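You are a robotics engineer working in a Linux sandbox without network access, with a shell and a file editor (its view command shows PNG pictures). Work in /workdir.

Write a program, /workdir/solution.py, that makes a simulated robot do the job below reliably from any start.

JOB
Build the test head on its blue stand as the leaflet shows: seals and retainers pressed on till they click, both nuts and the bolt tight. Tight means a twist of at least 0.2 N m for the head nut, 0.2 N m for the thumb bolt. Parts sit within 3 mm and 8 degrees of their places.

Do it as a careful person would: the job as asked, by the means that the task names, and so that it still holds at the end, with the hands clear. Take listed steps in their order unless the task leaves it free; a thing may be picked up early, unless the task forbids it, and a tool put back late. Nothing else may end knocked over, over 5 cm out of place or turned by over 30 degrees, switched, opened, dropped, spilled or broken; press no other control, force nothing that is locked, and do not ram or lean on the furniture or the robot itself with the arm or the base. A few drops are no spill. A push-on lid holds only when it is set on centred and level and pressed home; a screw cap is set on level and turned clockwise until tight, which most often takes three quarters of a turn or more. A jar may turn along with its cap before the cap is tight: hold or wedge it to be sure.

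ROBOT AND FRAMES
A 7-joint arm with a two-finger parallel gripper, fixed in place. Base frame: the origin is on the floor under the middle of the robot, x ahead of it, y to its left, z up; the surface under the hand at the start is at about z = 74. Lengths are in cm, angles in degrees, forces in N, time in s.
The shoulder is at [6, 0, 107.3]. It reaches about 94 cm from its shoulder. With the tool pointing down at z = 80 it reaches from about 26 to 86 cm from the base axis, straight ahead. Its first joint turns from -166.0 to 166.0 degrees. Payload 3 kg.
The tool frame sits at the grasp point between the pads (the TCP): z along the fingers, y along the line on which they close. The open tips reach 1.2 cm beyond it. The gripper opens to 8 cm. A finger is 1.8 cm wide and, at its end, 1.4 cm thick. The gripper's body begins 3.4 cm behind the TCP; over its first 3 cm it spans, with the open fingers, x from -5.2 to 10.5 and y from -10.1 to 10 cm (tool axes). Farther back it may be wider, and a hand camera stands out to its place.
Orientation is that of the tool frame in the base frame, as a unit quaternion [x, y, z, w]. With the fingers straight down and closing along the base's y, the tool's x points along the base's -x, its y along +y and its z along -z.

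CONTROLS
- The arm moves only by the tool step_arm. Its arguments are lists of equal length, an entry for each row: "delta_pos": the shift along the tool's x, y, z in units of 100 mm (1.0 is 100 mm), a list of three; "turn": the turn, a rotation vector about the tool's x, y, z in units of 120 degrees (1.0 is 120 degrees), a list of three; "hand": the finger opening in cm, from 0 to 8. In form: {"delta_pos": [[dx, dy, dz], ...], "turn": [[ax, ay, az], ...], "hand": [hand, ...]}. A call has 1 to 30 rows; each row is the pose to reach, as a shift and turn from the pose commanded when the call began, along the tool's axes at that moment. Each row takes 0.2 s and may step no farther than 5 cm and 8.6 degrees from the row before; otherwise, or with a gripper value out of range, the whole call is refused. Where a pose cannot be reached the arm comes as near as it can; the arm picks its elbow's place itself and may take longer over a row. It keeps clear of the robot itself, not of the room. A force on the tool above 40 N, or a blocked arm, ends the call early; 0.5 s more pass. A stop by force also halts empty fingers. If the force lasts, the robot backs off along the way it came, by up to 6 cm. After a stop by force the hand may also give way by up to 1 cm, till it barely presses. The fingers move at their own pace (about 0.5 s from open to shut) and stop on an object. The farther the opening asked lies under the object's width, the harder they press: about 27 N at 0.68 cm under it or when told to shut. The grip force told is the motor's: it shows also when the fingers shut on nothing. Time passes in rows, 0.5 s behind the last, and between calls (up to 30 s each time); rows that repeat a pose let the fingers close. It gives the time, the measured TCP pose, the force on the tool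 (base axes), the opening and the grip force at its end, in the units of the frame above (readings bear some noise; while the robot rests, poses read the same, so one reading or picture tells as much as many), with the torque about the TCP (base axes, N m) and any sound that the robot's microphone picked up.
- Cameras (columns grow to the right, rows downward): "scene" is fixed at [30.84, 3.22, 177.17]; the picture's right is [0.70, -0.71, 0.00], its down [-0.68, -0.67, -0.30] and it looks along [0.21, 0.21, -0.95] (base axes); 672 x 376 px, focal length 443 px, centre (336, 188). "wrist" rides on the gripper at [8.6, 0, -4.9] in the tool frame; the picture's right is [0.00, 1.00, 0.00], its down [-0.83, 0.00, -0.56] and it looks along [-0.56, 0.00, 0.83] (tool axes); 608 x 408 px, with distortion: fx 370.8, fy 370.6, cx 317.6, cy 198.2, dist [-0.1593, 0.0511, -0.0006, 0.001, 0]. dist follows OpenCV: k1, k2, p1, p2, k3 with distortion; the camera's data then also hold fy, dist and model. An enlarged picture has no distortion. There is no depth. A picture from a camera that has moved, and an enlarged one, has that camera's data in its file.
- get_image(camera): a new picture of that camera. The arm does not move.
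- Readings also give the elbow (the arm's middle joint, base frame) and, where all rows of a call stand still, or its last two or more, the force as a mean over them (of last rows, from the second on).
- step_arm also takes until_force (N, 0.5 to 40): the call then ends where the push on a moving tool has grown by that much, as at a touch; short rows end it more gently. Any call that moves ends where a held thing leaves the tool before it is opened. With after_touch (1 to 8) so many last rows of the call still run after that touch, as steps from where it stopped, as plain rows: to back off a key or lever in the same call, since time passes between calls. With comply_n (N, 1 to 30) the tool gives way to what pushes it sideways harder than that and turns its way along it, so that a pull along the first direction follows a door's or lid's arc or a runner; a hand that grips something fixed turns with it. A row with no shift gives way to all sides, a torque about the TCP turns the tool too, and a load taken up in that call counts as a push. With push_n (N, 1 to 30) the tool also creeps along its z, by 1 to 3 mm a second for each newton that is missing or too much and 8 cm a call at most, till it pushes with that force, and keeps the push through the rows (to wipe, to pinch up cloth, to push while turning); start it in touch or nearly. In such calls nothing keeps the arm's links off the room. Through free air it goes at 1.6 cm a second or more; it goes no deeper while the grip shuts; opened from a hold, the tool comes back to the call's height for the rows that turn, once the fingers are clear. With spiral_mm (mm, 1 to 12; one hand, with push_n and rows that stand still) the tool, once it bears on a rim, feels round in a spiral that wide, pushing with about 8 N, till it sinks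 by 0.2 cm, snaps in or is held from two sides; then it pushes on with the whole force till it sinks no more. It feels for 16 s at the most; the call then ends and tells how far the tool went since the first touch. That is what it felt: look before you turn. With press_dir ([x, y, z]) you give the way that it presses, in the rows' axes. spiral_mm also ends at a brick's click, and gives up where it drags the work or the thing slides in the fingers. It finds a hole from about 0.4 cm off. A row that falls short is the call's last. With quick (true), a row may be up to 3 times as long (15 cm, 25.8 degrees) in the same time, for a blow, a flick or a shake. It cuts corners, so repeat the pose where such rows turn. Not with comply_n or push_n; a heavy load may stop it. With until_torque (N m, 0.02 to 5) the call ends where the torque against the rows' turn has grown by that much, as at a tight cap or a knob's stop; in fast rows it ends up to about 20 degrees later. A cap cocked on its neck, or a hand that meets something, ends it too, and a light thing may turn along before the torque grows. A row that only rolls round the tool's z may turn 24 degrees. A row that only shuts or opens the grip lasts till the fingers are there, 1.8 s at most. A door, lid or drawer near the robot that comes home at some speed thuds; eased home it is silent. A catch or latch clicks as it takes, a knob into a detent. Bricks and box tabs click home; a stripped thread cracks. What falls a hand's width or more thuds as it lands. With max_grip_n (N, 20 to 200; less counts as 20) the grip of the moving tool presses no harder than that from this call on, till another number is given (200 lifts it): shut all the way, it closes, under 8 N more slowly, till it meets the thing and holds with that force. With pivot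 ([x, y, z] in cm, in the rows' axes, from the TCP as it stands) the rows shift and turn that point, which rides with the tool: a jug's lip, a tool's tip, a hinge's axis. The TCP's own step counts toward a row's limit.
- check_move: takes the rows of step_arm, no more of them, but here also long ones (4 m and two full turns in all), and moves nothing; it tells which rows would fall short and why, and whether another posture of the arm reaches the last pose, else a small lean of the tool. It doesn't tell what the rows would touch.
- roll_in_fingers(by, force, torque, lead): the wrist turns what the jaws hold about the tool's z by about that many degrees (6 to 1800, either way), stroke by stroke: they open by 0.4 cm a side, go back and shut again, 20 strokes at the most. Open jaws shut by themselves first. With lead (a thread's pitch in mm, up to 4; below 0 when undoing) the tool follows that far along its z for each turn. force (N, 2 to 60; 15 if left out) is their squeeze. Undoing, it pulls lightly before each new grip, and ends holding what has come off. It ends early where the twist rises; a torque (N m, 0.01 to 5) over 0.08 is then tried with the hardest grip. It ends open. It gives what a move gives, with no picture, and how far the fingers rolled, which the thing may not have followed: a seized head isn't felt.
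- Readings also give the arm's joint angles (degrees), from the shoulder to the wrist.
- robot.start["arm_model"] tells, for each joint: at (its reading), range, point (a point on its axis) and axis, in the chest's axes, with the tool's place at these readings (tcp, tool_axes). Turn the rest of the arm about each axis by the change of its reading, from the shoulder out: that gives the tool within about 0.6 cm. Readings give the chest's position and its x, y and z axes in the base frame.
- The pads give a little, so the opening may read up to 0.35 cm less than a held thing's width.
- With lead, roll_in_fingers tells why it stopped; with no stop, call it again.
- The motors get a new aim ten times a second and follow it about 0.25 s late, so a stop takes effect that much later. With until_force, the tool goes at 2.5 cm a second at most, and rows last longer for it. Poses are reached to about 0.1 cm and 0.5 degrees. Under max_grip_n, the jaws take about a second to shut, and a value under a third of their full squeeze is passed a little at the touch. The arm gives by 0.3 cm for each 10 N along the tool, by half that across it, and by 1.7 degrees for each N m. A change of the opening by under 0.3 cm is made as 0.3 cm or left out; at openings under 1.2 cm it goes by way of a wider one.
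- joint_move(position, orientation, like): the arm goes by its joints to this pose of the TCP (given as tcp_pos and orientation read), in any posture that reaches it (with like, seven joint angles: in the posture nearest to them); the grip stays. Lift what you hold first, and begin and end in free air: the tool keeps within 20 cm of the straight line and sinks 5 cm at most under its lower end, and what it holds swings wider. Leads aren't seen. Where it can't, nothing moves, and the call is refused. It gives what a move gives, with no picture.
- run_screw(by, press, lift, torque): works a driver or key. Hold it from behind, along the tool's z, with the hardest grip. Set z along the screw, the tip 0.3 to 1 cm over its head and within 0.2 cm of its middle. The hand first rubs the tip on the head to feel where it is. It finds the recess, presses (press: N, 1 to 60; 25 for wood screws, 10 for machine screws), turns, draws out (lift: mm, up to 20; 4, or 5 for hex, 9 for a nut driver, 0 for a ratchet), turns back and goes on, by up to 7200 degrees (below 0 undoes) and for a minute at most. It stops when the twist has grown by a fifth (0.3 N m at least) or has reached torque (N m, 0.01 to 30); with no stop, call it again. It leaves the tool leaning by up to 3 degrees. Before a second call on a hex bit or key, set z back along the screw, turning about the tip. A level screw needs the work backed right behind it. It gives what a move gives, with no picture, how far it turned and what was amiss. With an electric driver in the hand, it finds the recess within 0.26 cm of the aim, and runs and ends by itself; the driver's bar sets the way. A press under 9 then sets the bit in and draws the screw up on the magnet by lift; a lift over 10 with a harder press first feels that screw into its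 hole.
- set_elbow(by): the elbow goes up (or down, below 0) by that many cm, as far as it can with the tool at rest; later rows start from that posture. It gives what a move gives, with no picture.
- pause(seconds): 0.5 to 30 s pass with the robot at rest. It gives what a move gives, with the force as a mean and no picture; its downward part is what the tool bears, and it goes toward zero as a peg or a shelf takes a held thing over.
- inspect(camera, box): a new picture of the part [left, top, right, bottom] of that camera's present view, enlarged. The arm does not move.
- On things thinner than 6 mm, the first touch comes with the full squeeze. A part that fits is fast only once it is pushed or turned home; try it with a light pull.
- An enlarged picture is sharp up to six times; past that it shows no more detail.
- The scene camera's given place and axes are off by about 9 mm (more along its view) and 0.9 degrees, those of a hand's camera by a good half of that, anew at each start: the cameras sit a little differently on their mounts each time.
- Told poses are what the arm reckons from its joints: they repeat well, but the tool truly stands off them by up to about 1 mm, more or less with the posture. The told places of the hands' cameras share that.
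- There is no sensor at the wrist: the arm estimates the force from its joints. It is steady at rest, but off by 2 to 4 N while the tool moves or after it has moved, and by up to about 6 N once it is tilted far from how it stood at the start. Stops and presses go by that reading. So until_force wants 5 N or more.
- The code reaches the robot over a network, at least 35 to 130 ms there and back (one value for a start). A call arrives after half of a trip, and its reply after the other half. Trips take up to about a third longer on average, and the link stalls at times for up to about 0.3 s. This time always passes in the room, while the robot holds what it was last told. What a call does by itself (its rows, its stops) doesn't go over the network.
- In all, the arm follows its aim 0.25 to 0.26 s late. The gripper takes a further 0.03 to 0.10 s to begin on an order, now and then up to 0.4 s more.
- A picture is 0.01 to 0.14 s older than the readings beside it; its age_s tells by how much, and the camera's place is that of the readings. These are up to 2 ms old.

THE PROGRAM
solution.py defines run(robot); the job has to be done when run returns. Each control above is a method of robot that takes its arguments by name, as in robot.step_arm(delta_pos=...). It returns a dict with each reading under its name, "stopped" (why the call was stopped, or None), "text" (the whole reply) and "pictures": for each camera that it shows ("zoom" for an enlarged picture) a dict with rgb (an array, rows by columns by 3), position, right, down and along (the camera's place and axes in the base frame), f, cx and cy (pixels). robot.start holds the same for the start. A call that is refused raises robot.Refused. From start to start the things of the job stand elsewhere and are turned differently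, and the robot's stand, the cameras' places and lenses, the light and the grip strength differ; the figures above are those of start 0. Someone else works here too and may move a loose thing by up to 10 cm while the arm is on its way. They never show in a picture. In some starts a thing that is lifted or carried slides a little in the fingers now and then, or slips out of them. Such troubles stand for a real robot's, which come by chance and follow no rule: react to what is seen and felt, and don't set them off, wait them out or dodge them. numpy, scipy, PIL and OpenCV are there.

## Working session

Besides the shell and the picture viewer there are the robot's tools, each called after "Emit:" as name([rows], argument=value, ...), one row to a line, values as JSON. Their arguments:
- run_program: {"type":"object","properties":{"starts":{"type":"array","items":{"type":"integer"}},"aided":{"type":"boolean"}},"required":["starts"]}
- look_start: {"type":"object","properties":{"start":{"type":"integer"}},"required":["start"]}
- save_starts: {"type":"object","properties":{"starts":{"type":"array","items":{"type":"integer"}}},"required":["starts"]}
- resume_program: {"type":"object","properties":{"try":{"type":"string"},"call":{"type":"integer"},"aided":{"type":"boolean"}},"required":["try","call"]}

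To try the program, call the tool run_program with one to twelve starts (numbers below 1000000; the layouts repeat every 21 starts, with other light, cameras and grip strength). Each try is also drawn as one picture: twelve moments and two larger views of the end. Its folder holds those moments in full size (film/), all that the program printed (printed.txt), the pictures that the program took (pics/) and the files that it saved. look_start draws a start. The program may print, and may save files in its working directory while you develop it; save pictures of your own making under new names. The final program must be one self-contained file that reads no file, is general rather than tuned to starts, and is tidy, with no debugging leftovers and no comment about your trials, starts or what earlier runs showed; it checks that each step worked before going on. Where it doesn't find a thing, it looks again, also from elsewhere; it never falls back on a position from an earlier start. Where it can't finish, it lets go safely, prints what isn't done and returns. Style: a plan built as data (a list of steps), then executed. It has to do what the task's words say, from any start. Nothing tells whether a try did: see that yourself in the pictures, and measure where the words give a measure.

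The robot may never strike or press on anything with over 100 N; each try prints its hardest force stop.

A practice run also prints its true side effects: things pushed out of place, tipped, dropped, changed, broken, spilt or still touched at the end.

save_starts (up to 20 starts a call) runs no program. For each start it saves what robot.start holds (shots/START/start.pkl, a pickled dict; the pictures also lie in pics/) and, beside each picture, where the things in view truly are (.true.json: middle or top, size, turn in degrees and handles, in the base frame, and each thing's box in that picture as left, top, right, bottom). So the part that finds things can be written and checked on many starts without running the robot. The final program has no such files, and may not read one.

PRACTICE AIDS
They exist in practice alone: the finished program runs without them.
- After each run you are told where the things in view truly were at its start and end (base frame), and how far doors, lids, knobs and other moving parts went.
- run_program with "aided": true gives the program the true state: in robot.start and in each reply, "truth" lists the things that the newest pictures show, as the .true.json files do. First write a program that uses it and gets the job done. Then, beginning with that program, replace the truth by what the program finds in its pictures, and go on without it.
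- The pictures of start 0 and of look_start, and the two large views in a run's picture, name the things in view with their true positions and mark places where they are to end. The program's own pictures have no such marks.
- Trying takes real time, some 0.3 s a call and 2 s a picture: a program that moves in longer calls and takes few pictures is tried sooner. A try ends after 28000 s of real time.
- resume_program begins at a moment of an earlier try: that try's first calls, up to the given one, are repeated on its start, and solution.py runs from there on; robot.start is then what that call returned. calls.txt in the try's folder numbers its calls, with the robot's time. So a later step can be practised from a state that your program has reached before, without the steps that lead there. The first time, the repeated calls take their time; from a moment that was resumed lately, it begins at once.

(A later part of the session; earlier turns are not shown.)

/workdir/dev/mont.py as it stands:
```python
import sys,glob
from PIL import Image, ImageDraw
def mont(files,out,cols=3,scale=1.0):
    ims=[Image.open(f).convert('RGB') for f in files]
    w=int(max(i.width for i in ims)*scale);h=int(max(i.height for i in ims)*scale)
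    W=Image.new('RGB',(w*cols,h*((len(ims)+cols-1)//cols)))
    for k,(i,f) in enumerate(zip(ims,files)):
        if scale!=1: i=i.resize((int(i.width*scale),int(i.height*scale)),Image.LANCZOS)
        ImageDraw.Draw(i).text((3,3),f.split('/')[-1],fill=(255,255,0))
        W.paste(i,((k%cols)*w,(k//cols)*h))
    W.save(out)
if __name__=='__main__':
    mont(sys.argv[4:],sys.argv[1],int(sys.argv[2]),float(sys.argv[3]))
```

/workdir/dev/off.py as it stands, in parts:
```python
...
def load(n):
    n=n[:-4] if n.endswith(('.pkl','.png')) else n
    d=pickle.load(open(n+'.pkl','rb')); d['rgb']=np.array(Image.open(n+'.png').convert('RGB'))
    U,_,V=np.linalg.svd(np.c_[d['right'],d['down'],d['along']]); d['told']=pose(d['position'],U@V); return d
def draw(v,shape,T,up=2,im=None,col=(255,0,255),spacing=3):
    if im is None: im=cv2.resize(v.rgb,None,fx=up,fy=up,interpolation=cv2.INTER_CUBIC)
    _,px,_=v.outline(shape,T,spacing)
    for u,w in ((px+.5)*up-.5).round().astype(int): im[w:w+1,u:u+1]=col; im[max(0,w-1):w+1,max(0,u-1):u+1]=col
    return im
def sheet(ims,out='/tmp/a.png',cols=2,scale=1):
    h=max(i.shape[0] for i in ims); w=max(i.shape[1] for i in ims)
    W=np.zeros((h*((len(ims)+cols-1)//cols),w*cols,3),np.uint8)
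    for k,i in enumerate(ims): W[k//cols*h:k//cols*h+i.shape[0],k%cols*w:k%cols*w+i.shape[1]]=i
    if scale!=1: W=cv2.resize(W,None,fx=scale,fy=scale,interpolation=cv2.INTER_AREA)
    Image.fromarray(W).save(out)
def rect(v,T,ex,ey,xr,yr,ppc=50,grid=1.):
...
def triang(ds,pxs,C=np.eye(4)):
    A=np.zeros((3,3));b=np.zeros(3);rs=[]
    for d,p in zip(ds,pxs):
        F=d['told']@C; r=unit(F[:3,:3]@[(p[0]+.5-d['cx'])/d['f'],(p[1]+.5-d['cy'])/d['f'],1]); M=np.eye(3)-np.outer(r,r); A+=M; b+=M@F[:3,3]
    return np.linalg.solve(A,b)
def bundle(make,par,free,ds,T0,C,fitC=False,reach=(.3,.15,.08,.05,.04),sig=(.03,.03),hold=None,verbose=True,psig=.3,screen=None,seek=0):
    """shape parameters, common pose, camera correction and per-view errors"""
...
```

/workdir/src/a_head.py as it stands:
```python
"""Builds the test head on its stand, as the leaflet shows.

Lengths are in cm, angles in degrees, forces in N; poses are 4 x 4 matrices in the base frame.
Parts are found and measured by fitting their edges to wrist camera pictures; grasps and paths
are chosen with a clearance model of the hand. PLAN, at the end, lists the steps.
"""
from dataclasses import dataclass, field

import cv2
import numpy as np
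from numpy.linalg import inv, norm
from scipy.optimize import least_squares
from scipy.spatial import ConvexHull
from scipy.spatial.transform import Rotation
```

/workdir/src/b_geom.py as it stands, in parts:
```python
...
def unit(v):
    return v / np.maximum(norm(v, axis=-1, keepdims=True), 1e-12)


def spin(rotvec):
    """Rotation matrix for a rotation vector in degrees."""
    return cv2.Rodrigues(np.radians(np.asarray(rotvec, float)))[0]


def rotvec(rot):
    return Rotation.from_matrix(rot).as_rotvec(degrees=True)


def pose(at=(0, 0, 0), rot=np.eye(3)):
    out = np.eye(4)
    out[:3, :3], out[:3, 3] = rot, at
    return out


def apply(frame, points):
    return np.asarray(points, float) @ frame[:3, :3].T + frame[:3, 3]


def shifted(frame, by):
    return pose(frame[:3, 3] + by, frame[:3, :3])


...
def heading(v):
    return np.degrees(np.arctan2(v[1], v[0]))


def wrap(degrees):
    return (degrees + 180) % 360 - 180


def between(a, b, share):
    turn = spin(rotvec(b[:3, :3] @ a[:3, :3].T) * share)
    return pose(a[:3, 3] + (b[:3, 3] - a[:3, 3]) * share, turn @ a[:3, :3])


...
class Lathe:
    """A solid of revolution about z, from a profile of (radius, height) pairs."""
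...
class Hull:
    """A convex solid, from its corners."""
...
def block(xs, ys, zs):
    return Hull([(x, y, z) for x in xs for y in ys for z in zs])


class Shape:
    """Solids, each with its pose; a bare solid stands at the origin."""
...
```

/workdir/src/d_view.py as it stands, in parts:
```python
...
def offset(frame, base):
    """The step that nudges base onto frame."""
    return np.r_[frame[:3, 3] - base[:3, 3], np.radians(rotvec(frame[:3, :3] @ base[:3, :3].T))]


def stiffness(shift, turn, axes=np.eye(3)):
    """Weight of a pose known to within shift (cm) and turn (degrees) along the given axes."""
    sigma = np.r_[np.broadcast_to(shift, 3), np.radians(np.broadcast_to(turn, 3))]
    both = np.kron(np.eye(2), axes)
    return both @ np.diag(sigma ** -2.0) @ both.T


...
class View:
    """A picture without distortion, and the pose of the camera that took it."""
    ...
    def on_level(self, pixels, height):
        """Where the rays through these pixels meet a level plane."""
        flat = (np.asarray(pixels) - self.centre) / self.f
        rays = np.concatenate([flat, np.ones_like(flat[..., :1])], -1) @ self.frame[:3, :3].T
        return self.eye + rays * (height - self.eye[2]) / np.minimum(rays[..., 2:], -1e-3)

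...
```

View /tmp/a.png

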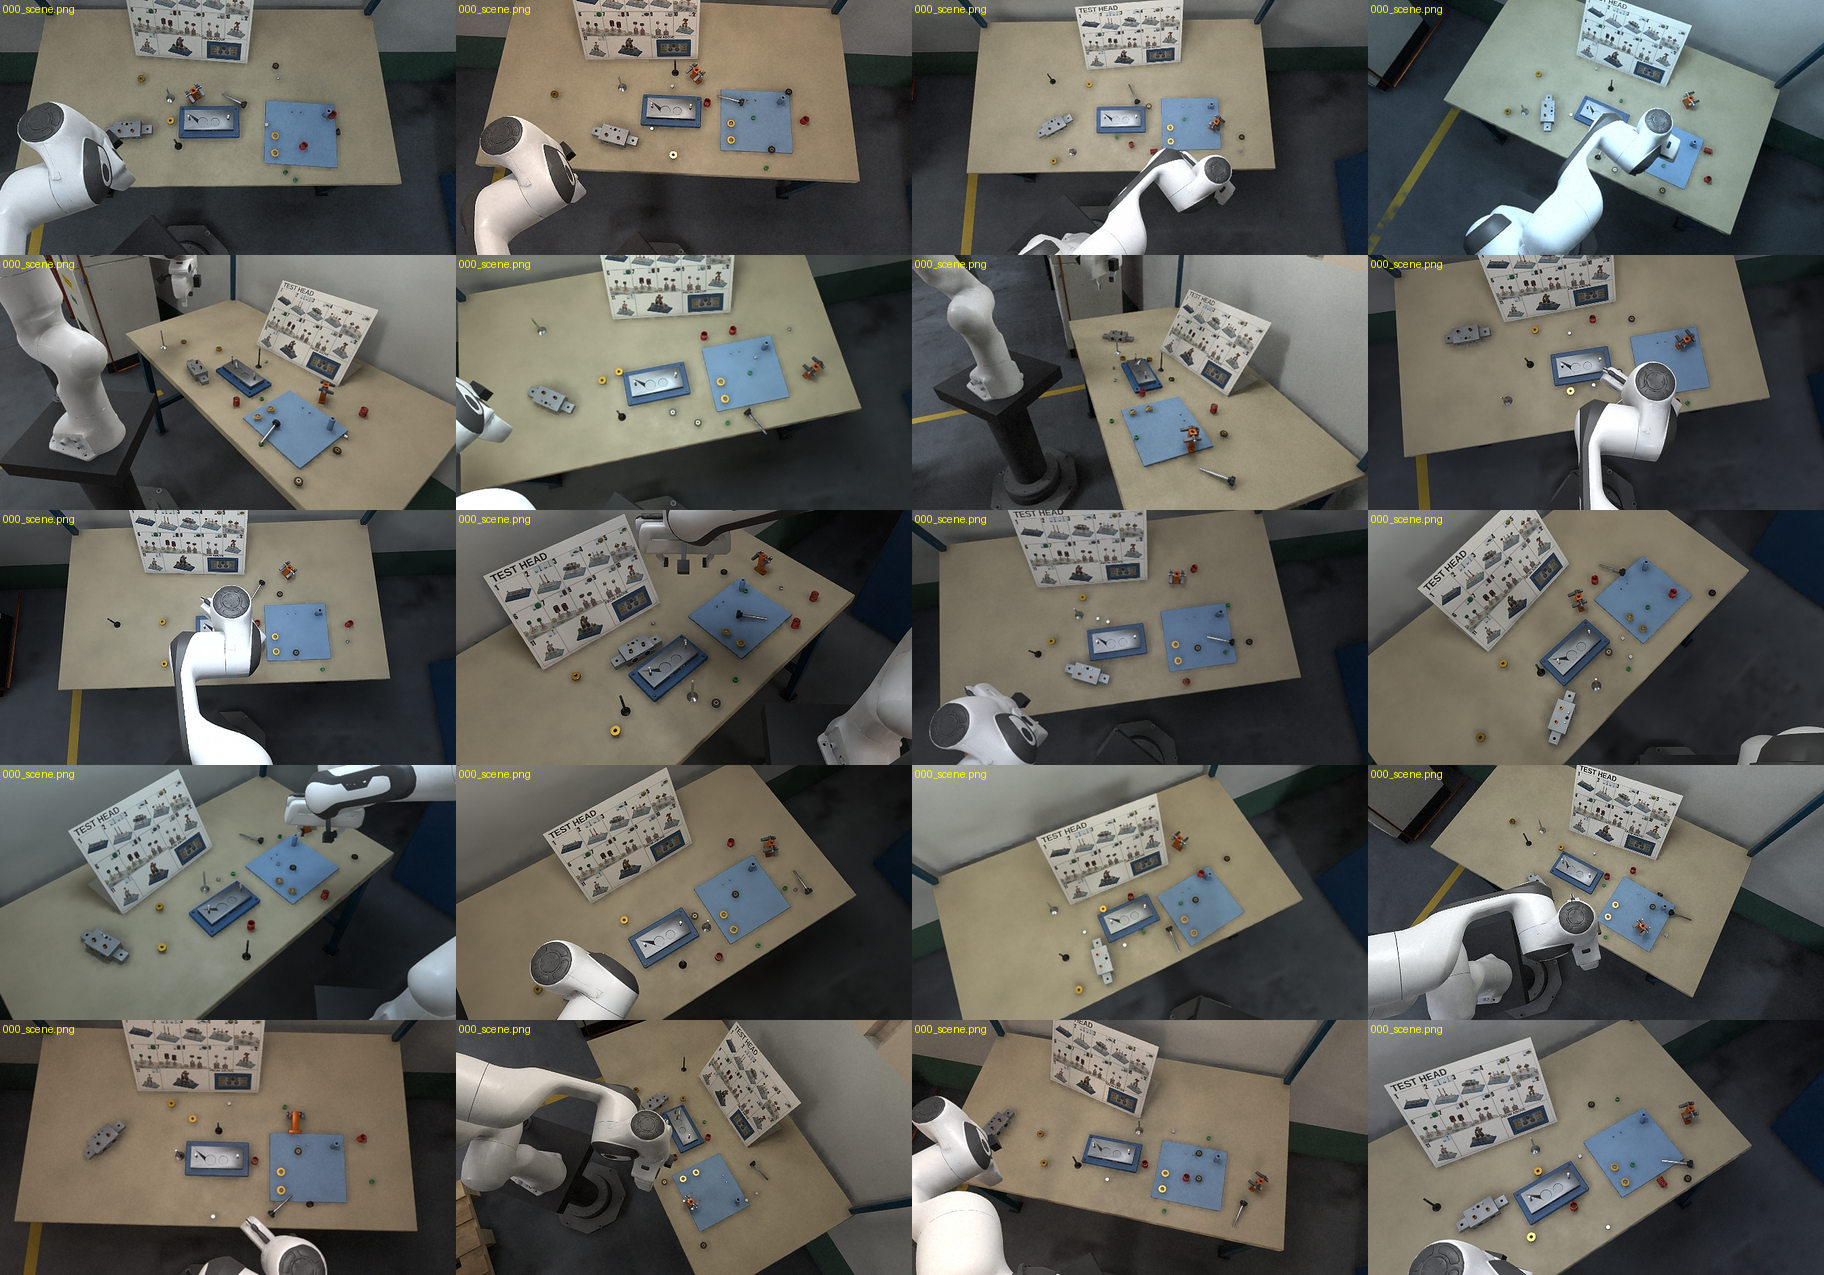

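View /tmp/b.png

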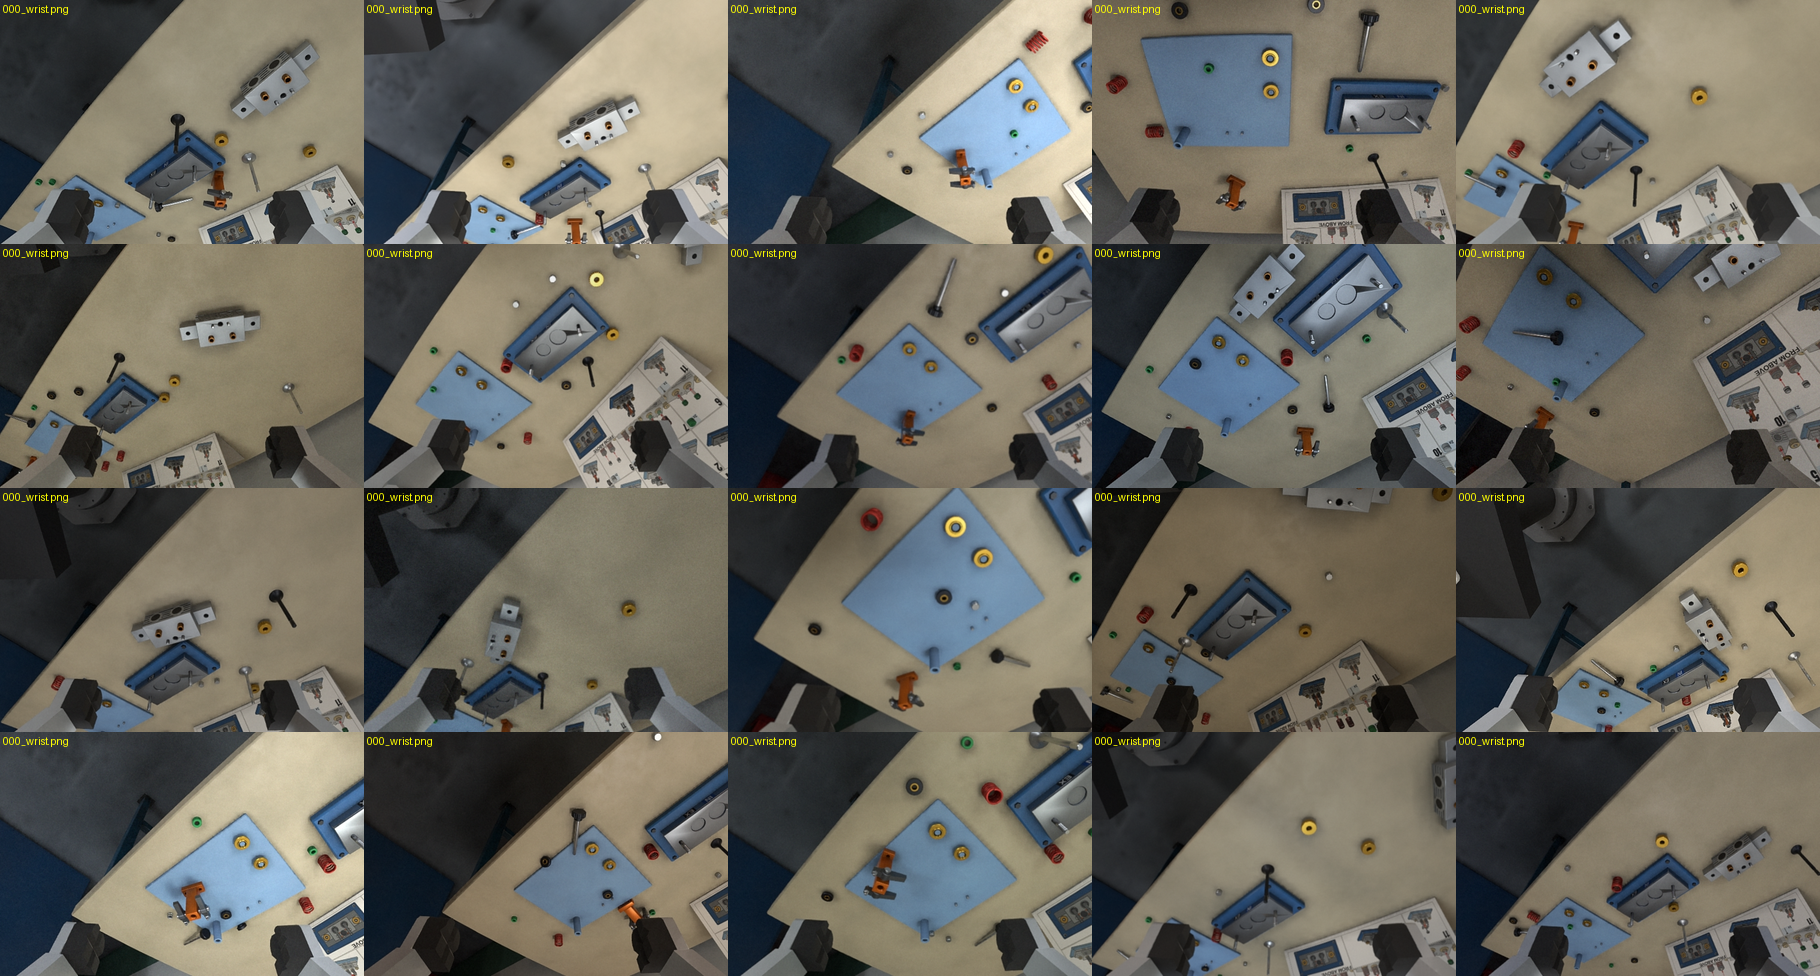

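```bash
cd /workdir; cat > src/e_arm.py <<'EOF'


# ---------------------------------------------------------------- the arm

DOWN = np.diag([-1.0, 1.0, -1.0])   # fingers down, the camera on the side of -x
OPEN = 8.0


def upright(yaw, tilt=0.0):
    """Tool axes that close level; a tilt above 0 raises the camera."""
    return spin(Z * yaw) @ spin(Y * tilt) @ DOWN


class Chain:
    """The arm's joints: where they put the tool, and which angles reach a pose."""

    def __init__(self, start):
        model, chest = start['arm_model'], np.array(start['chest position'])
        self.zero, self.axes = np.array(model['at']), unit(np.array(model['axis']))
        self.points = np.array(model['point']) + chest
        self.tool = pose(np.array(model['tcp']) + chest, true_axes(np.array(model['tool_axes']).T))
        self.low, self.high = np.array(model['range']).T + np.array([[4], [-4]])
        self.low[5] = 12    # a straighter wrist flips over

    def forward(self, joints):
        """For each row of angles: the tool's pose, and a point and the direction of each axis."""
        frames = np.tile(np.eye(4), (len(joints), 1, 1))
        points, axes = [], []
        for point, axis, turn in zip(self.points, self.axes, (joints - self.zero).T):
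            points.append(frames[:, :3, :3] @ point + frames[:, :3, 3])
            axes.append(frames[:, :3, :3] @ axis)
            link = np.tile(np.eye(4), (len(joints), 1, 1))
            link[:, :3, :3] = Rotation.from_rotvec(np.outer(turn, axis), degrees=True).as_matrix()
            link[:, :3, 3] = point - link[:, :3, :3] @ point
            frames = frames @ link
        return frames @ self.tool, np.stack(points, 1), np.stack(axes, 1)

    def solve(self, tools):
        """Angles that reach these poses with the elbow up, and how far each posture is from a limit."""
        tools = np.asarray(tools)
        wrists = tools[:, :3, 3] - 20 * tools[:, :3, 2]
        joints = np.tile([0.0, 20, 0, 110, 0, 50, 0], (len(tools), 1))
        joints[:, 0] = np.degrees(np.arctan2(wrists[:, 1], wrists[:, 0]))
        yaws = np.degrees(np.arctan2(tools[:, 1, 1], tools[:, 0, 1])) - 90
        joints[:, 6] = wrap(joints[:, 0] - yaws + 45) - 45
        for count in range(24):
            reached, points, axes = self.forward(joints)
            turn = Rotation.from_matrix(tools[:, :3, :3] @ reached[:, :3, :3].transpose(0, 2, 1))
            error = np.c_[(tools - reached)[:, :3, 3] / 30, turn.as_rotvec()]
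            if abs(error).max() < 1e-4:
                break
            slope = np.concatenate([np.cross(axes, reached[:, None, :3, 3] - points) / 30, axes], 2)
            slope[:, 2] = 0
            step = np.linalg.solve(slope @ slope.transpose(0, 2, 1) + 1e-3 * np.eye(7), slope @ error[..., None])
            step = np.degrees(step[..., 0])
            joints += step * np.minimum(1, 25 / (abs(step).max(1, keepdims=True) + 1e-9))
            joints[:, 6] = wrap(joints[:, 6] + 45) - 45
            joints[:, :6] = np.clip(joints[:, :6], self.low[:6] - 1, self.high[:6] + 1)
        room = np.minimum(joints - self.low, self.high - joints)
        room[:, 3] = np.minimum(room[:, 3], joints[:, 3] - 33)      # the arm is stretched out at 27
        return joints, np.where(abs(error).max(1) < 1e-3, room.min(1), -1)


class Arm:
    """Moves the tool along rows of poses and keeps the latest readings."""

    def __init__(self, robot):
        self.robot, self.chain = robot, Chain(robot.start)
        self.opening = OPEN
        self.note(robot.start)

    def note(self, reply):
        self.tool = pose(reply['tcp_pos'], Rotation.from_quat(reply['orientation']).as_matrix())
        self.joints, self.gap = np.array(reply['joint angles']), reply['finger_gap']
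        self.force, self.moment = np.array(reply['wrist_force']), np.array(reply['moment'])
        return reply

    def rows(self, steps, openings=None, **options):
        """One call of rows, each a pose in the axes of the tool as it is aimed now."""
        openings = np.broadcast_to(self.opening if openings is None else openings, len(steps))
        self.opening = float(np.clip(openings[-1], 0, OPEN))
        return self.note(self.robot.step_arm(
            delta_pos=[(step[:3, 3] / 10).tolist() for step in steps],
            turn=[(rotvec(step[:3, :3]) / 120).tolist() for step in steps],
            hand=np.clip(openings, 0, OPEN).tolist(), **options))

    def follow(self, waypoints, pace=4.5, **options):
        """Goes through the waypoints by at most pace (cm) a row; the reply tells of a stop."""
        track = [self.tool]
        for point in waypoints:
            last = track[-1]
            turn = norm(rotvec(point[:3, :3] @ last[:3, :3].T))
            count = int(max(norm(point[:3, 3] - last[:3, 3]) / pace, turn / 7.5)) + 1
            track += [between(last, point, (k + 1) / count) for k in range(count)]
        aim, track = track[0], track[1:]
        while track:
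            count = 1
            while count < min(30, len(track)) and norm(rotvec(track[count][:3, :3] @ aim[:3, :3].T)) < 150:
                count += 1
            reply = self.rows([inv(aim) @ point for point in track[:count]], **options)
            aim, track = track[count - 1], track[count:]
            if reply['stopped'] or norm(aim[:3, 3] - self.tool[:3, 3]) > 1.5:
                break
        return reply
EOF
python3 - <<'EOF'
s=open('/workdir/src/b_geom.py').read()
s=s.replace('''def pose(at=''','''def true_axes(rot):
    """The rotation nearest to a matrix whose entries were rounded."""
    left, _, right = np.linalg.svd(rot)
    return left @ right


def pose(at=''')
open('/workdir/src/b_geom.py','w').write(s)
EOF
cat > dev/devlib.py <<'EOF'

import pickle, time, os
from PIL import Image
np.set_printoptions(precision=2, suppress=True, linewidth=200)
def keep(arm, name, box=(0,0,608,408), cam='wrist'):
    r = arm.robot.inspect(camera=cam, box=[int(b) for b in box]); p = r['pictures']['zoom']
    Image.fromarray(p['rgb']).save(name + '.png')
    d = {k: v for k, v in p.items() if k != 'rgb'}; d.update(T=arm.tool, q=arm.joints, truth=r.get('truth'), name=name, gap=arm.gap, box=box)
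    pickle.dump(d, open(name + '.pkl', 'wb')); return p
EOF
cat > dev/x1.py <<'EOF'
MOUNT = pose((8.6, 0, -4.9), spin(Y * -34.25) @ spin(Z * 90))
def run(robot):
    arm = Arm(robot); ch = arm.chain
    def go(T, **kw):
        q, room = ch.solve([T]); qs = arm.joints + np.outer(np.linspace(0, 1, 9), q[0] - arm.joints)
        W = ch.forward(qs)[0][1:]; W[-1] = T
        t = time.time(); r = arm.follow(W, **kw); e = offset(arm.tool, T)
        print('room %.0f' % room[0], 'q', q[0], 'got', arm.joints, 'err', e[:3], np.degrees(e[3:]), r['stopped'], '%.1fs' % (time.time() - t))
    def cam(at, yaw, tilt): return pose(at, upright(yaw, tilt) @ MOUNT[:3, :3]) @ inv(MOUNT)
    az = heading(arm.tool[:3, 3])
    go(cam(spin(Z * az) @ [42, 0, 0] + Z * 124, az, 25)); keep(arm, 'over0')
    az = 26
    go(cam(spin(Z * az) @ [48, 0, 0] + Z * 124, az, 25)); keep(arm, 'over1')
    go(cam(spin(Z * az) @ [48, 0, 0] + Z * 124, 45, 0)); keep(arm, 'over2')
    go(cam([66, -5, 112], 45, 20)); keep(arm, 'board0')
    go(cam([60, 10, 108], -30, 10)); keep(arm, 'board1')
    go(cam([55, -12, 104], 20, -5)); keep(arm, 'board2')
    go(cam([50, 50, 112], 10, -5)); keep(arm, 'leaf0')
    P = np.array([50, 5, 96.])
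    for yaw, tilt in [(0, 0), (90, 0), (90, 48), (90, -35), (-90, 0), (-90, 48), (-90, -35), (0, 45), (170, 0), (170, -40), (0, 0)]:
        go(pose(P, upright(yaw, tilt)))
    T = arm.tool
    for d in [(.3, 0, 0), (0, .3, 0), (0, 0, -1), (-.1, 0, 0), (0, -.1, 0), (.05, .05, 0), (0, 0, -3), (-2, 0, 0), (0, 2, 0)]:
        T0 = arm.tool; arm.follow([shifted(T0, d)]); e = offset(arm.tool, shifted(T0, d)); arm.rows([np.eye(4)] * 2); e2 = offset(arm.tool, shifted(T0, d))
        print(d, e[:3], np.degrees(e[3:]), 'later', e2[:3], np.degrees(e2[3:]), arm.force, arm.moment)
    print(arm.note(robot.get_image(camera='wrist'))['text'])
EOF
cat src/a_head.py src/b_geom.py src/d_view.py src/e_arm.py dev/devlib.py dev/x1.py > solution.py; python3 -c "import solution"
```

```text
(no output)
```

Emit:
run_program(starts=[2], aided=true)

```text
start 2: the program crashed; ended at 89 s after 47 calls; force stops 0; side effects: none; picture: runs/009_start2/film.png
truly, at the start (base frame, cm): bright intake valve middle [30.9, 31.6, 78.5], turned -138.0 degrees; black exhaust valve middle [46.5, 61.1, 78.5], turned 112.0 degrees; cylinder head middle [33.3, 45.2, 76.4], turned -17.0 degrees; spring seat middle [62.9, 4.9, 75.8], turned -45.0 degrees; valve spring middle [55.0, 7.1, 75.2], turned 51.0 degrees; lash cap middle [80.5, -19.1, 74.5], turned -86.0 degrees; spring seat middle [67.2, 9.2, 75.8], turned -45.0 degrees; valve spring middle [50.4, 15.9, 75.6], turned 33.0 degrees; lash cap middle [69.9, -11.9, 74.5], turned -81.0 degrees; rocker carrier middle [81.0, -3.8, 78.5], turned 8.0 degrees; spring retainer middle [85.7, -15.5, 74.5], turned 73.0 degrees; head nut middle [22.8, 34.5, 74.7], turned -49.0 degrees; stem seal middle [74.2, 7.4, 75.3], turned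 136.0 degrees; spring retainer middle [67.9, 22.5, 74.5], turned -29.0 degrees; head nut middle [56.7, 48.2, 74.7], turned 53.0 degrees; thumb bolt middle [67.3, 31.4, 74.9], turned -1.0 degrees
truly, at the end (base frame, cm): bright intake valve middle [30.9, 31.6, 78.5], turned -138.0 degrees; black exhaust valve middle [46.5, 61.1, 78.5], turned 112.0 degrees; cylinder head middle [33.3, 45.2, 76.4], turned -17.0 degrees; spring seat middle [62.9, 4.9, 75.8], turned -45.0 degrees; valve spring middle [55.0, 7.1, 75.2], turned 51.0 degrees; spring seat middle [67.2, 9.2, 75.8], turned -45.0 degrees; valve spring middle [50.4, 15.9, 75.6], turned 33.0 degrees; lash cap middle [69.9, -11.9, 74.5], turned -81.0 degrees; rocker carrier middle [81.0, -3.8, 78.5], turned 8.0 degrees; stem seal middle [48.3, 22.7, 74.5], turned 13.0 degrees; spring retainer middle [85.7, -15.5, 74.5], turned 73.0 degrees; head nut middle [22.8, 34.5, 74.7], turned -49.0 degrees; stem seal middle [74.2, 7.4, 75.3], turned 136.0 degrees; spring retainer middle [67.9, 22.5, 74.5], turned -29.0 degrees; head nut middle [56.7, 48.2, 74.7], turned 53.0 degrees; thumb bolt middle [67.3, 31.4, 74.9], turned -1.0 degrees
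-18 q [ 17.71  -1.58   0.   139.12 -38.71  60.89 132.61] got [-71.5 -57.2  88.4 139.9  27.9  55.8  82.4] err [ 0.05  0.07 -0.01] [-0.15  0.23 -0.07] None 3.3s
room 59 q [  4.82  18.14   0.   111.17   3.42  95.59   3.75] got [-44.9  29.3  55.2 111.1 -12.4  96.9  19.8] err [-0.06 -0.04 -0.12] [ 0.04 -0.08  0.11] None 3.0s
room 24 q [   6.47   -8.15    0.    146.24   -0.     41.91 -163.52] got [ -89.8   54.9   99.9  141.1  -59.8   68.8 -121.1] err [0.04 0.01 0.05] [-0.01 -0.11 -0.1 ] None 4.4s
room 35 q [   2.71   14.14    0.    116.11    8.13   89.07 -170.33] got [ -67.3   55.8   83.1  114.2  -30.4   98.4 -132.8] err [ 0.   -0.02  0.04] [-0.18 -0.06 -0.2 ] None 2.2s
room 24 q [  6.47  -8.14   0.   146.23  -0.    41.91   6.48] got [-53.7 -16.2  61.1 145.6  20.9  44.3  -8.9] err [ 0.01  0.08 -0.02] [ 0.34 -0.11  0.  ] None 4.7s
(0.3, 0, 0) [-0.01 -0.06 -0.01] [-0.    0.11  0.11] later [-0.02 -0.04 -0.01] [-0.    0.11  0.11] [-1.5 -0.9 -0.2] [ 0.09 -0.17  0.1 ]
(0, 0.3, 0) [ 0.   -0.01  0.  ] [0. 0. 0.] later [ 0.   -0.02 -0.01] [0. 0. 0.] [-1.1 -0.9 -0.8] [ 0.08 -0.16  0.19]
(0, 0, -1) [0.03 0.01 0.05] [0. 0. 0.] later [0.02 0.   0.05] [0. 0. 0.] [-0.2 -1.   0.5] [0.23 0.13 0.17]
(-0.1, 0, 0) [-0.04  0.    0.01] [0. 0. 0.] later [-0.04  0.    0.  ] [0. 0. 0.] [-0.2 -0.4 -0.2] [0.16 0.14 0.14]
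(0, -0.1, 0) [ 0.02 -0.03  0.  ] [0. 0. 0.] later [ 0.01 -0.03  0.  ] [0. 0. 0.] [-1.1 -0.4 -0.1] [0.09 0.04 0.04]
(0.05, 0.05, 0) [ 0.01 -0.02  0.01] [0. 0. 0.] later [ 0.01 -0.01  0.01] [0. 0. 0.] [-0.1 -0.8 -0.1] [0.04 0.04 0.05]
(0, 0, -3) [ 0.02  0.03 -0.01] [-0.11 -0.    0.  ] later [-0.01 -0.01 -0.03] [0. 0. 0.] [-0.2 -1.7  1.1] [ 0.23 -0.02  0.1 ]
(-2, 0, 0) [-0.06 -0.02 -0.03] [ 0.   -0.11 -0.  ] later [-0.01  0.03 -0.02] [0. 0. 0.] [ 0.9 -0.4  0. ] [0.1  0.13 0.01]
(0, 2, 0) [-0.02 -0.05  0.04] [0. 0. 0.] later [-0.04 -0.02  0.04] [0. 0. 0.] [ 0.2 -1.1 -0.8] [-0.03  0.29  0.2 ]
Traceback (most recent call last):
  File "solution.py", line 501, in run
    print(arm.note(robot.get_image(camera='wrist'))['text'])
          ~~~~~~~~^^^^^^^^^^^^^^^^^^^^^^^^^^^^^^^^^
  File "solution.py", line 435, in note
    self.tool = pose(reply['tcp_pos'], Rotation.from_quat(reply['orientation']).as_matrix())
                     ~~~~~^^^^^^^^^^^
KeyError: 'tcp_pos'
```

```bash
cd /workdir; head -19 runs/009_start2/printed.txt; head -12 runs/009_start2/calls.txt | cut -c1-200; python3 dev/mont.py /tmp/a.png 3 0.9 runs/009_start2/{over0,over1,over2,board0,board1,board2,leaf0}.png
```

```text
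room 57 q [-14.36  -8.62   0.   112.79  -0.65 100.83  -1.48] got [ 17.4 -10.3 -29.3 112.9  -4.1 100.8   2.6] err [-0.03 -0.02  0.06] [-0.18 -0.23 -0.03] None 1.3s
room 66 q [ 28.59   2.99   0.    99.21   1.12 102.78   2.6 ] got [ 35.2   2.8  -6.8  99.4   1.3 102.6   2.1] err [-0.03 -0.01  0.05] [ 0.07 -0.19  0.28] None 1.8s
room 58 q [ 32.1   -9.45   0.   111.64  -0.    77.81 -12.89] got [ 36.9  -9.3  -4.6 111.3  -0.6  78.3 -12.3] err [-0.01 -0.05  0.01] [-0.03  0.36 -0.23] None 1.3s
room 48 q [  3.61  28.3    0.    81.11 -13.1   85.97 -38.69] got [ 18.6  29.7 -19.7  81.   -4.1  85.1 -44.2] err [ 0.08  0.08 -0.01] [0.31 0.09 0.22] None 1.8s
room 57 q [  4.23  17.98   0.   101.12   5.99  69.3   31.7 ] got [ 27.9  19.8 -26.6 101.1  14.9  70.2  26.3] err [-0.01  0.04 -0.05] [-0.15 -0.2  -0.39] None 2.5s
room 35 q [ -9.36   8.21   0.   120.51   3.35  46.97 -31.55] got [ 16.1   9.3 -26.1 120.1   8.7  47.7 -35.5] err [ 0.03 -0.03 -0.05] [-0.14  0.32  0.28] None 1.5s
room 37 q [44.97 33.5   0.   70.45 -3.01 71.98 35.81] got [ 51.9  34.  -10.   69.9   2.7  72.4  33. ] err [ 0.14 -0.04  0.13] [-0.2  -0.08 -0.02] None 2.3s
room 24 q [  6.47  -8.14   0.   146.23  -0.    41.91   6.48] got [ 30.3  -9.  -24.  146.8  -5.2  41.2  10.5] err [-0.15  0.09 -0.22] [ 0.23 -0.34 -0.11] None 2.4s
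room 24 q [  6.48  -8.15   0.   146.24  -0.    41.91 -83.52] got [ 40.8  -9.7 -34.7 145.8  -7.8  42.7 -77.9] err [0.05 0.   0.02] [0.16 0.32 0.  ] None 2.5s
room 34 q [ 22.46   3.3    0.   135.63 -46.41  71.47 -39.83] got [ 44.    3.6 -21.8 135.7 -45.4  70.5 -40.6] err [ 0.06  0.01 -0.06] [ 0.09  0.15 -0.07] None 1.2s
room 26 q [  -4.14   -4.84    0.    143.88   45.19   53.74 -125.81] got [  35.7   -6.5  -39.6  144.4   41.    51.1 -123.3] err [-0.05 -0.06 -0.02] [-0.13 -0.1   0.31] None 2.5s
room 19 q [  6.47  -8.14   0.   146.24  -0.    41.91  96.47] got [ 16.4  -8.3  -9.9 146.3  -2.5  41.8  98.7] err [ 0.    0.06 -0.02] [-0.24 -0.08 -0.32] None 4.6s
room 28 q [ -9.26  -1.02   0.   141.77  54.87  63.74  44.14] got [ 13.7  -1.2 -23.1 141.8  54.5  63.6  44.1] err [-0.02 -0.04  0.09] [ 0.24 -0.1   0.22] None 1.3s
room -18 q [ 17.71  -1.58   0.   139.12 -38.71  60.89 132.61] got [-71.5 -57.2  88.4 139.9  27.9  55.8  82.4] err [ 0.05  0.07 -0.01] [-0.15  0.23 -0.07] None 3.3s
room 59 q [  4.82  18.14   0.   111.17   3.42  95.59   3.75] got [-44.9  29.3  55.2 111.1 -12.4  96.9  19.8] err [-0.06 -0.04 -0.12] [ 0.04 -0.08  0.11] None 3.0s
room 24 q [   6.47   -8.15    0.    146.24   -0.     41.91 -163.52] got [ -89.8   54.9   99.9  141.1  -59.8   68.8 -121.1] err [0.04 0.01 0.05] [-0.01 -0.11 -0.1 ] None 4.4s
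room 35 q [   2.71   14.14    0.    116.11    8.13   89.07 -170.33] got [ -67.3   55.8   83.1  114.2  -30.4   98.4 -132.8] err [ 0.   -0.02  0.04] [-0.18 -0.06 -0.2 ] None 2.2s
room 24 q [  6.47  -8.14   0.   146.23  -0.    41.91   6.48] got [-53.7 -16.2  61.1 145.6  20.9  44.3  -8.9] err [ 0.01  0.08 -0.02] [ 0.34 -0.11  0.  ] None 4.7s
(0.3, 0, 0) [-0.01 -0.06 -0.01] [-0.    0.11  0.11] later [-0.02 -0.04 -0.01] [-0.    0.11  0.11] [-1.5 -0.9 -0.2] [ 0.09 -0.17  0.1 ]
1 2.2 s step_arm
2 2.2 s inspect
3 5.0 s step_arm
4 5.1 s inspect
5 7.4 s step_arm
6 7.5 s inspect
7 11.1 s step_arm
8 11.1 s inspect
9 15.1 s step_arm
10 15.2 s inspect
11 17.5 s step_arm
12 17.6 s inspect
```

View /tmp/a.png

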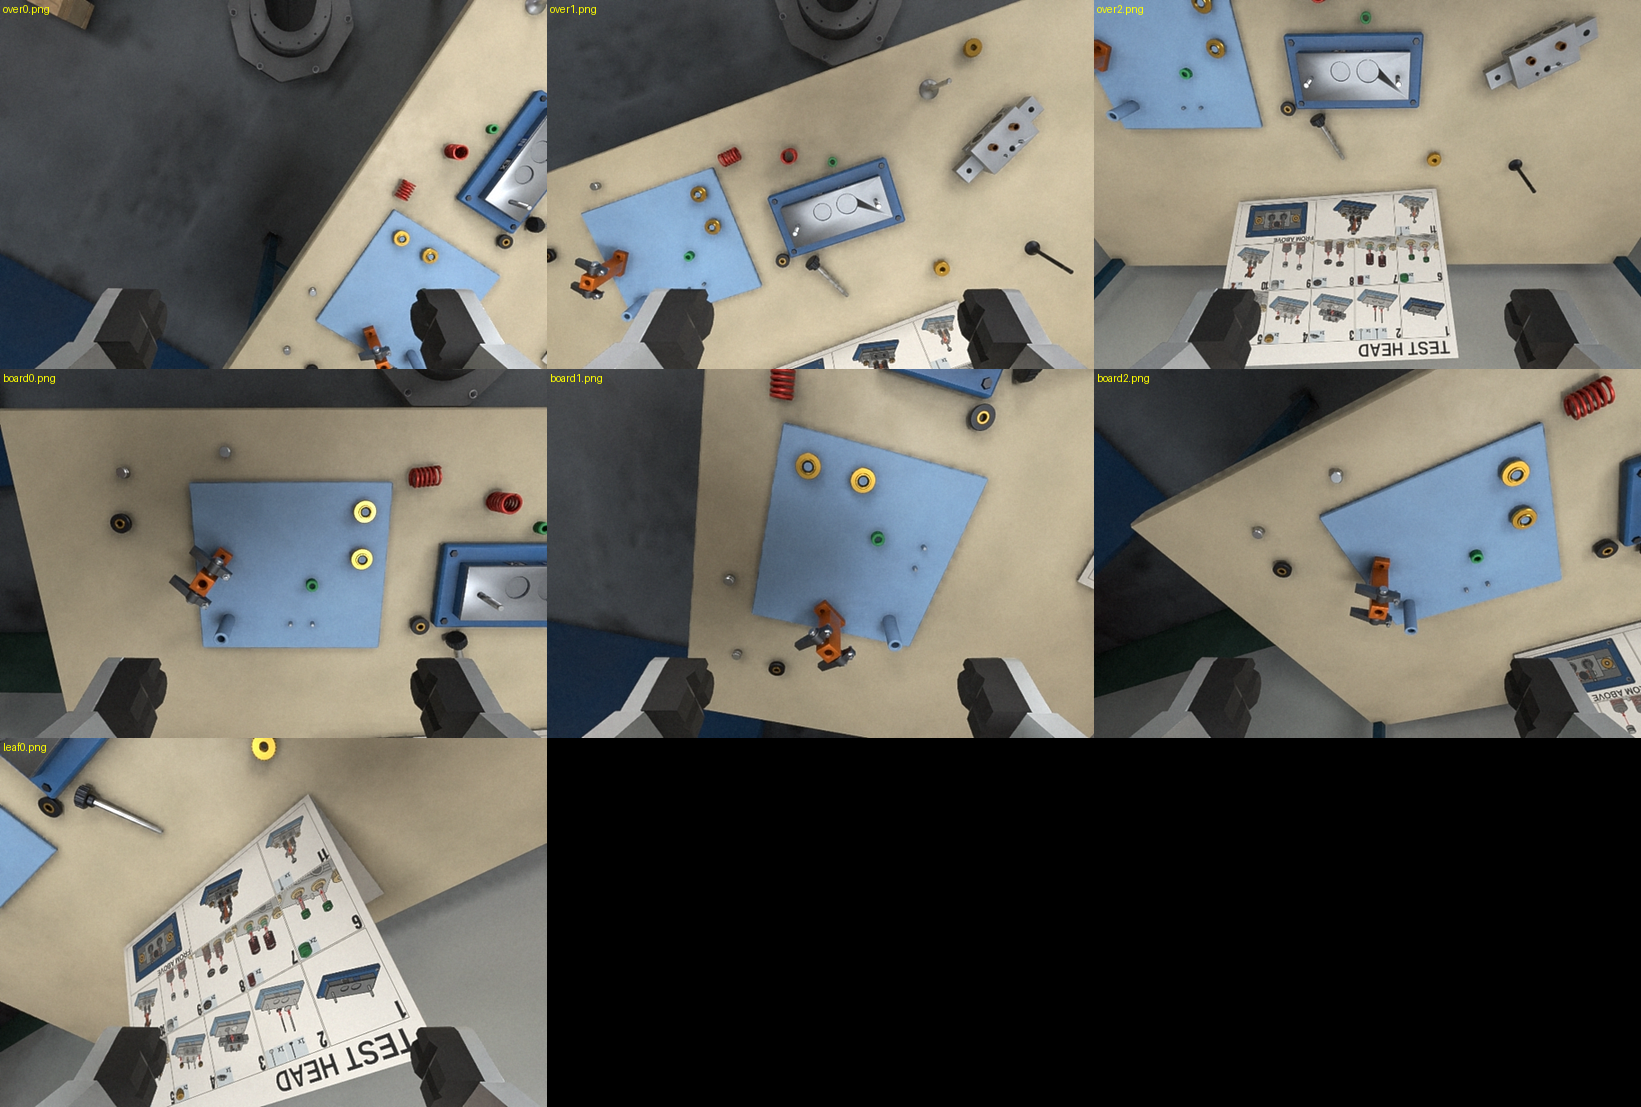

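```bash
cd /workdir; cat > dev/m6.py <<'EOF'
exec(open('/workdir/dev/off.py').read())
_,_,C=pickle.load(open('/workdir/dev/cal2.pkl','rb')); C[2,3]-=.12
R9='/workdir/runs/009_start2/'; R6='/workdir/runs/006_start2/'
def board(p):
    S=[block((-p['x'],p['x']),(-p['y'],p['y']),(0,p['z'])),(Lathe((p['tr'],p['z']),(p['tr'],p['th']),(p['ti'],p['th']),(p['ti'],p['th']-1)),pose((p['tx'],p['ty'],0)))]
    for s in (0,1):
        S+=[(Lathe((0,1.5),(1.35,1.5),(1.35,1.85),(.84,1.85),(.84,2.15),(.62,2.15)),pose((p['sx'],p['sy%d'%s],0))),(Lathe((.3,p['z']),(.3,p['ph']-.2),(.18,p['ph']),(0,p['ph'])),pose((p['px%d'%s],p['py'],0)))]
    return Shape(*S)
ds=[load(R9+n) for n in ('board0','board1','board2','over1')]+[load(R6+n) for n in ('tube_0','tube_1','pins_0')]
T=pose((75,4.2,74),spin(Z*-45))
v=View(ds[0],ds[0]['told']@C)
ims=[rect(v,T@pose(Z*.8),X,Y,(-13,13),(-13,13),24,2)]
par=dict(x=12,y=11,z=.8,tr=.8,ti=.5,th=5.8,tx=9,ty=8,sx=-9,sy0=-8,sy1=-2,ph=1.7,px0=-3,px1=0,py=8)
par,T,_,V=bundle(board,par,list(par),ds[:4],T,C,reach=(1.5,1.2,1,.7,.5,.3,.2),sig=(.06,.03),hold=stiffness((.1,.1,.01),(.01,.01,2)),psig=1)
par,T,_,V=bundle(board,par,list(par),ds,T,C,reach=(.3,.3,.2,.1,.1),sig=(.06,.03),hold=stiffness((.1,.1,.01),(.01,.01,2)),psig=1)
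ims+=[draw(V[i][0],board(par),V[i][1],1.2) for i in (0,5)]
def leaf(p): return Shape(Hull([(s*p['x'],y,z) for s in(-1,1) for y,z in [(0,0),(p['y'],p['z']),(p['y'],p['z']-.1),(.1,0)]]))
ds=[load(R9+n) for n in ('over1','over2','leaf0','board2')]
R=spin(Z*-41); T=pose(np.array([83.2,47.8,74])-R@Y*6,R)
v=View(ds[1],ds[1]['told']@C); 
for n,pp in [('over2',[(159,223),(381,209)])]: P=v.on_level(np.array(pp),74.1); print(apply(inv(T),P))
print(apply(inv(T),triang([ds[1],ds[2]],[(381,209),(343,62)],C)))
print(apply(inv(T),v.on_level([404,397],100.6)))
ims+=[ds[1]['rgb'],ds[2]['rgb']]
sheet(ims,cols=3)
EOF
python3 dev/m6.py
```

```text
{'x': '12.436~0.022', 'y': '11.423~0.021', 'z': '0.710~0.045', 'tr': '0.665~0.025', 'ti': '0.585~0.048', 'th': '5.481~0.081', 'tx': '8.325~0.046', 'ty': '7.053~0.054', 'sx': '-8.991~0.024', 'sy0': '-7.970~0.033', 'sy1': '-1.965~0.033', 'ph': '1.161~0.082', 'px0': '-2.918~0.042', 'px1': '0.081~0.045', 'py': '7.596~0.047'}
T [74.818  4.157 73.998] [  0.001  -0.    -44.894] C [ 0.088 -0.324  0.539] [-0.254 -0.662  0.221] [0.037 0.032 0.01  0.    0.    0.001 0.    0.    0.    0.    0.    0.   ]
score [0.783 0.739 0.754 0.635]
E [[-0.025  0.02  -0.073  0.013]
 [-0.02   0.063 -0.025 -0.033]
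 [-0.068 -0.016 -0.032  0.027]]
{'x': '12.417~0.020', 'y': '11.412~0.019', 'z': '0.722~0.040', 'tr': '0.899~0.003', 'ti': '0.439~0.007', 'th': '5.682~0.034', 'tx': '8.564~0.017', 'ty': '7.060~0.017', 'sx': '-8.964~0.023', 'sy0': '-7.974~0.030', 'sy1': '-1.969~0.031', 'ph': '1.512~0.040', 'px0': '-2.977~0.030', 'px1': '0.017~0.030', 'py': '7.496~0.017'}
T [74.761  4.174 73.995] [  0.     -0.002 -44.987] C [ 0.088 -0.324  0.539] [-0.254 -0.662  0.221] [0.033 0.024 0.01  0.    0.    0.001 0.    0.    0.    0.    0.    0.   ]
score [0.783 0.749 0.745 0.641 0.772 0.831 0.733]
E [[ 0.02   0.055 -0.041  0.029 -0.071  0.024 -0.037]
 [-0.044  0.051 -0.052 -0.05   0.021  0.049  0.033]
 [-0.041  0.    -0.016  0.036  0.005 -0.054 -0.007]]
[[ 21.585  -3.648   0.1  ]
 [-21.182  -3.677   0.1  ]]
[-21.076  -3.931   0.493]
[-20.822  10.594  26.6  ]
```

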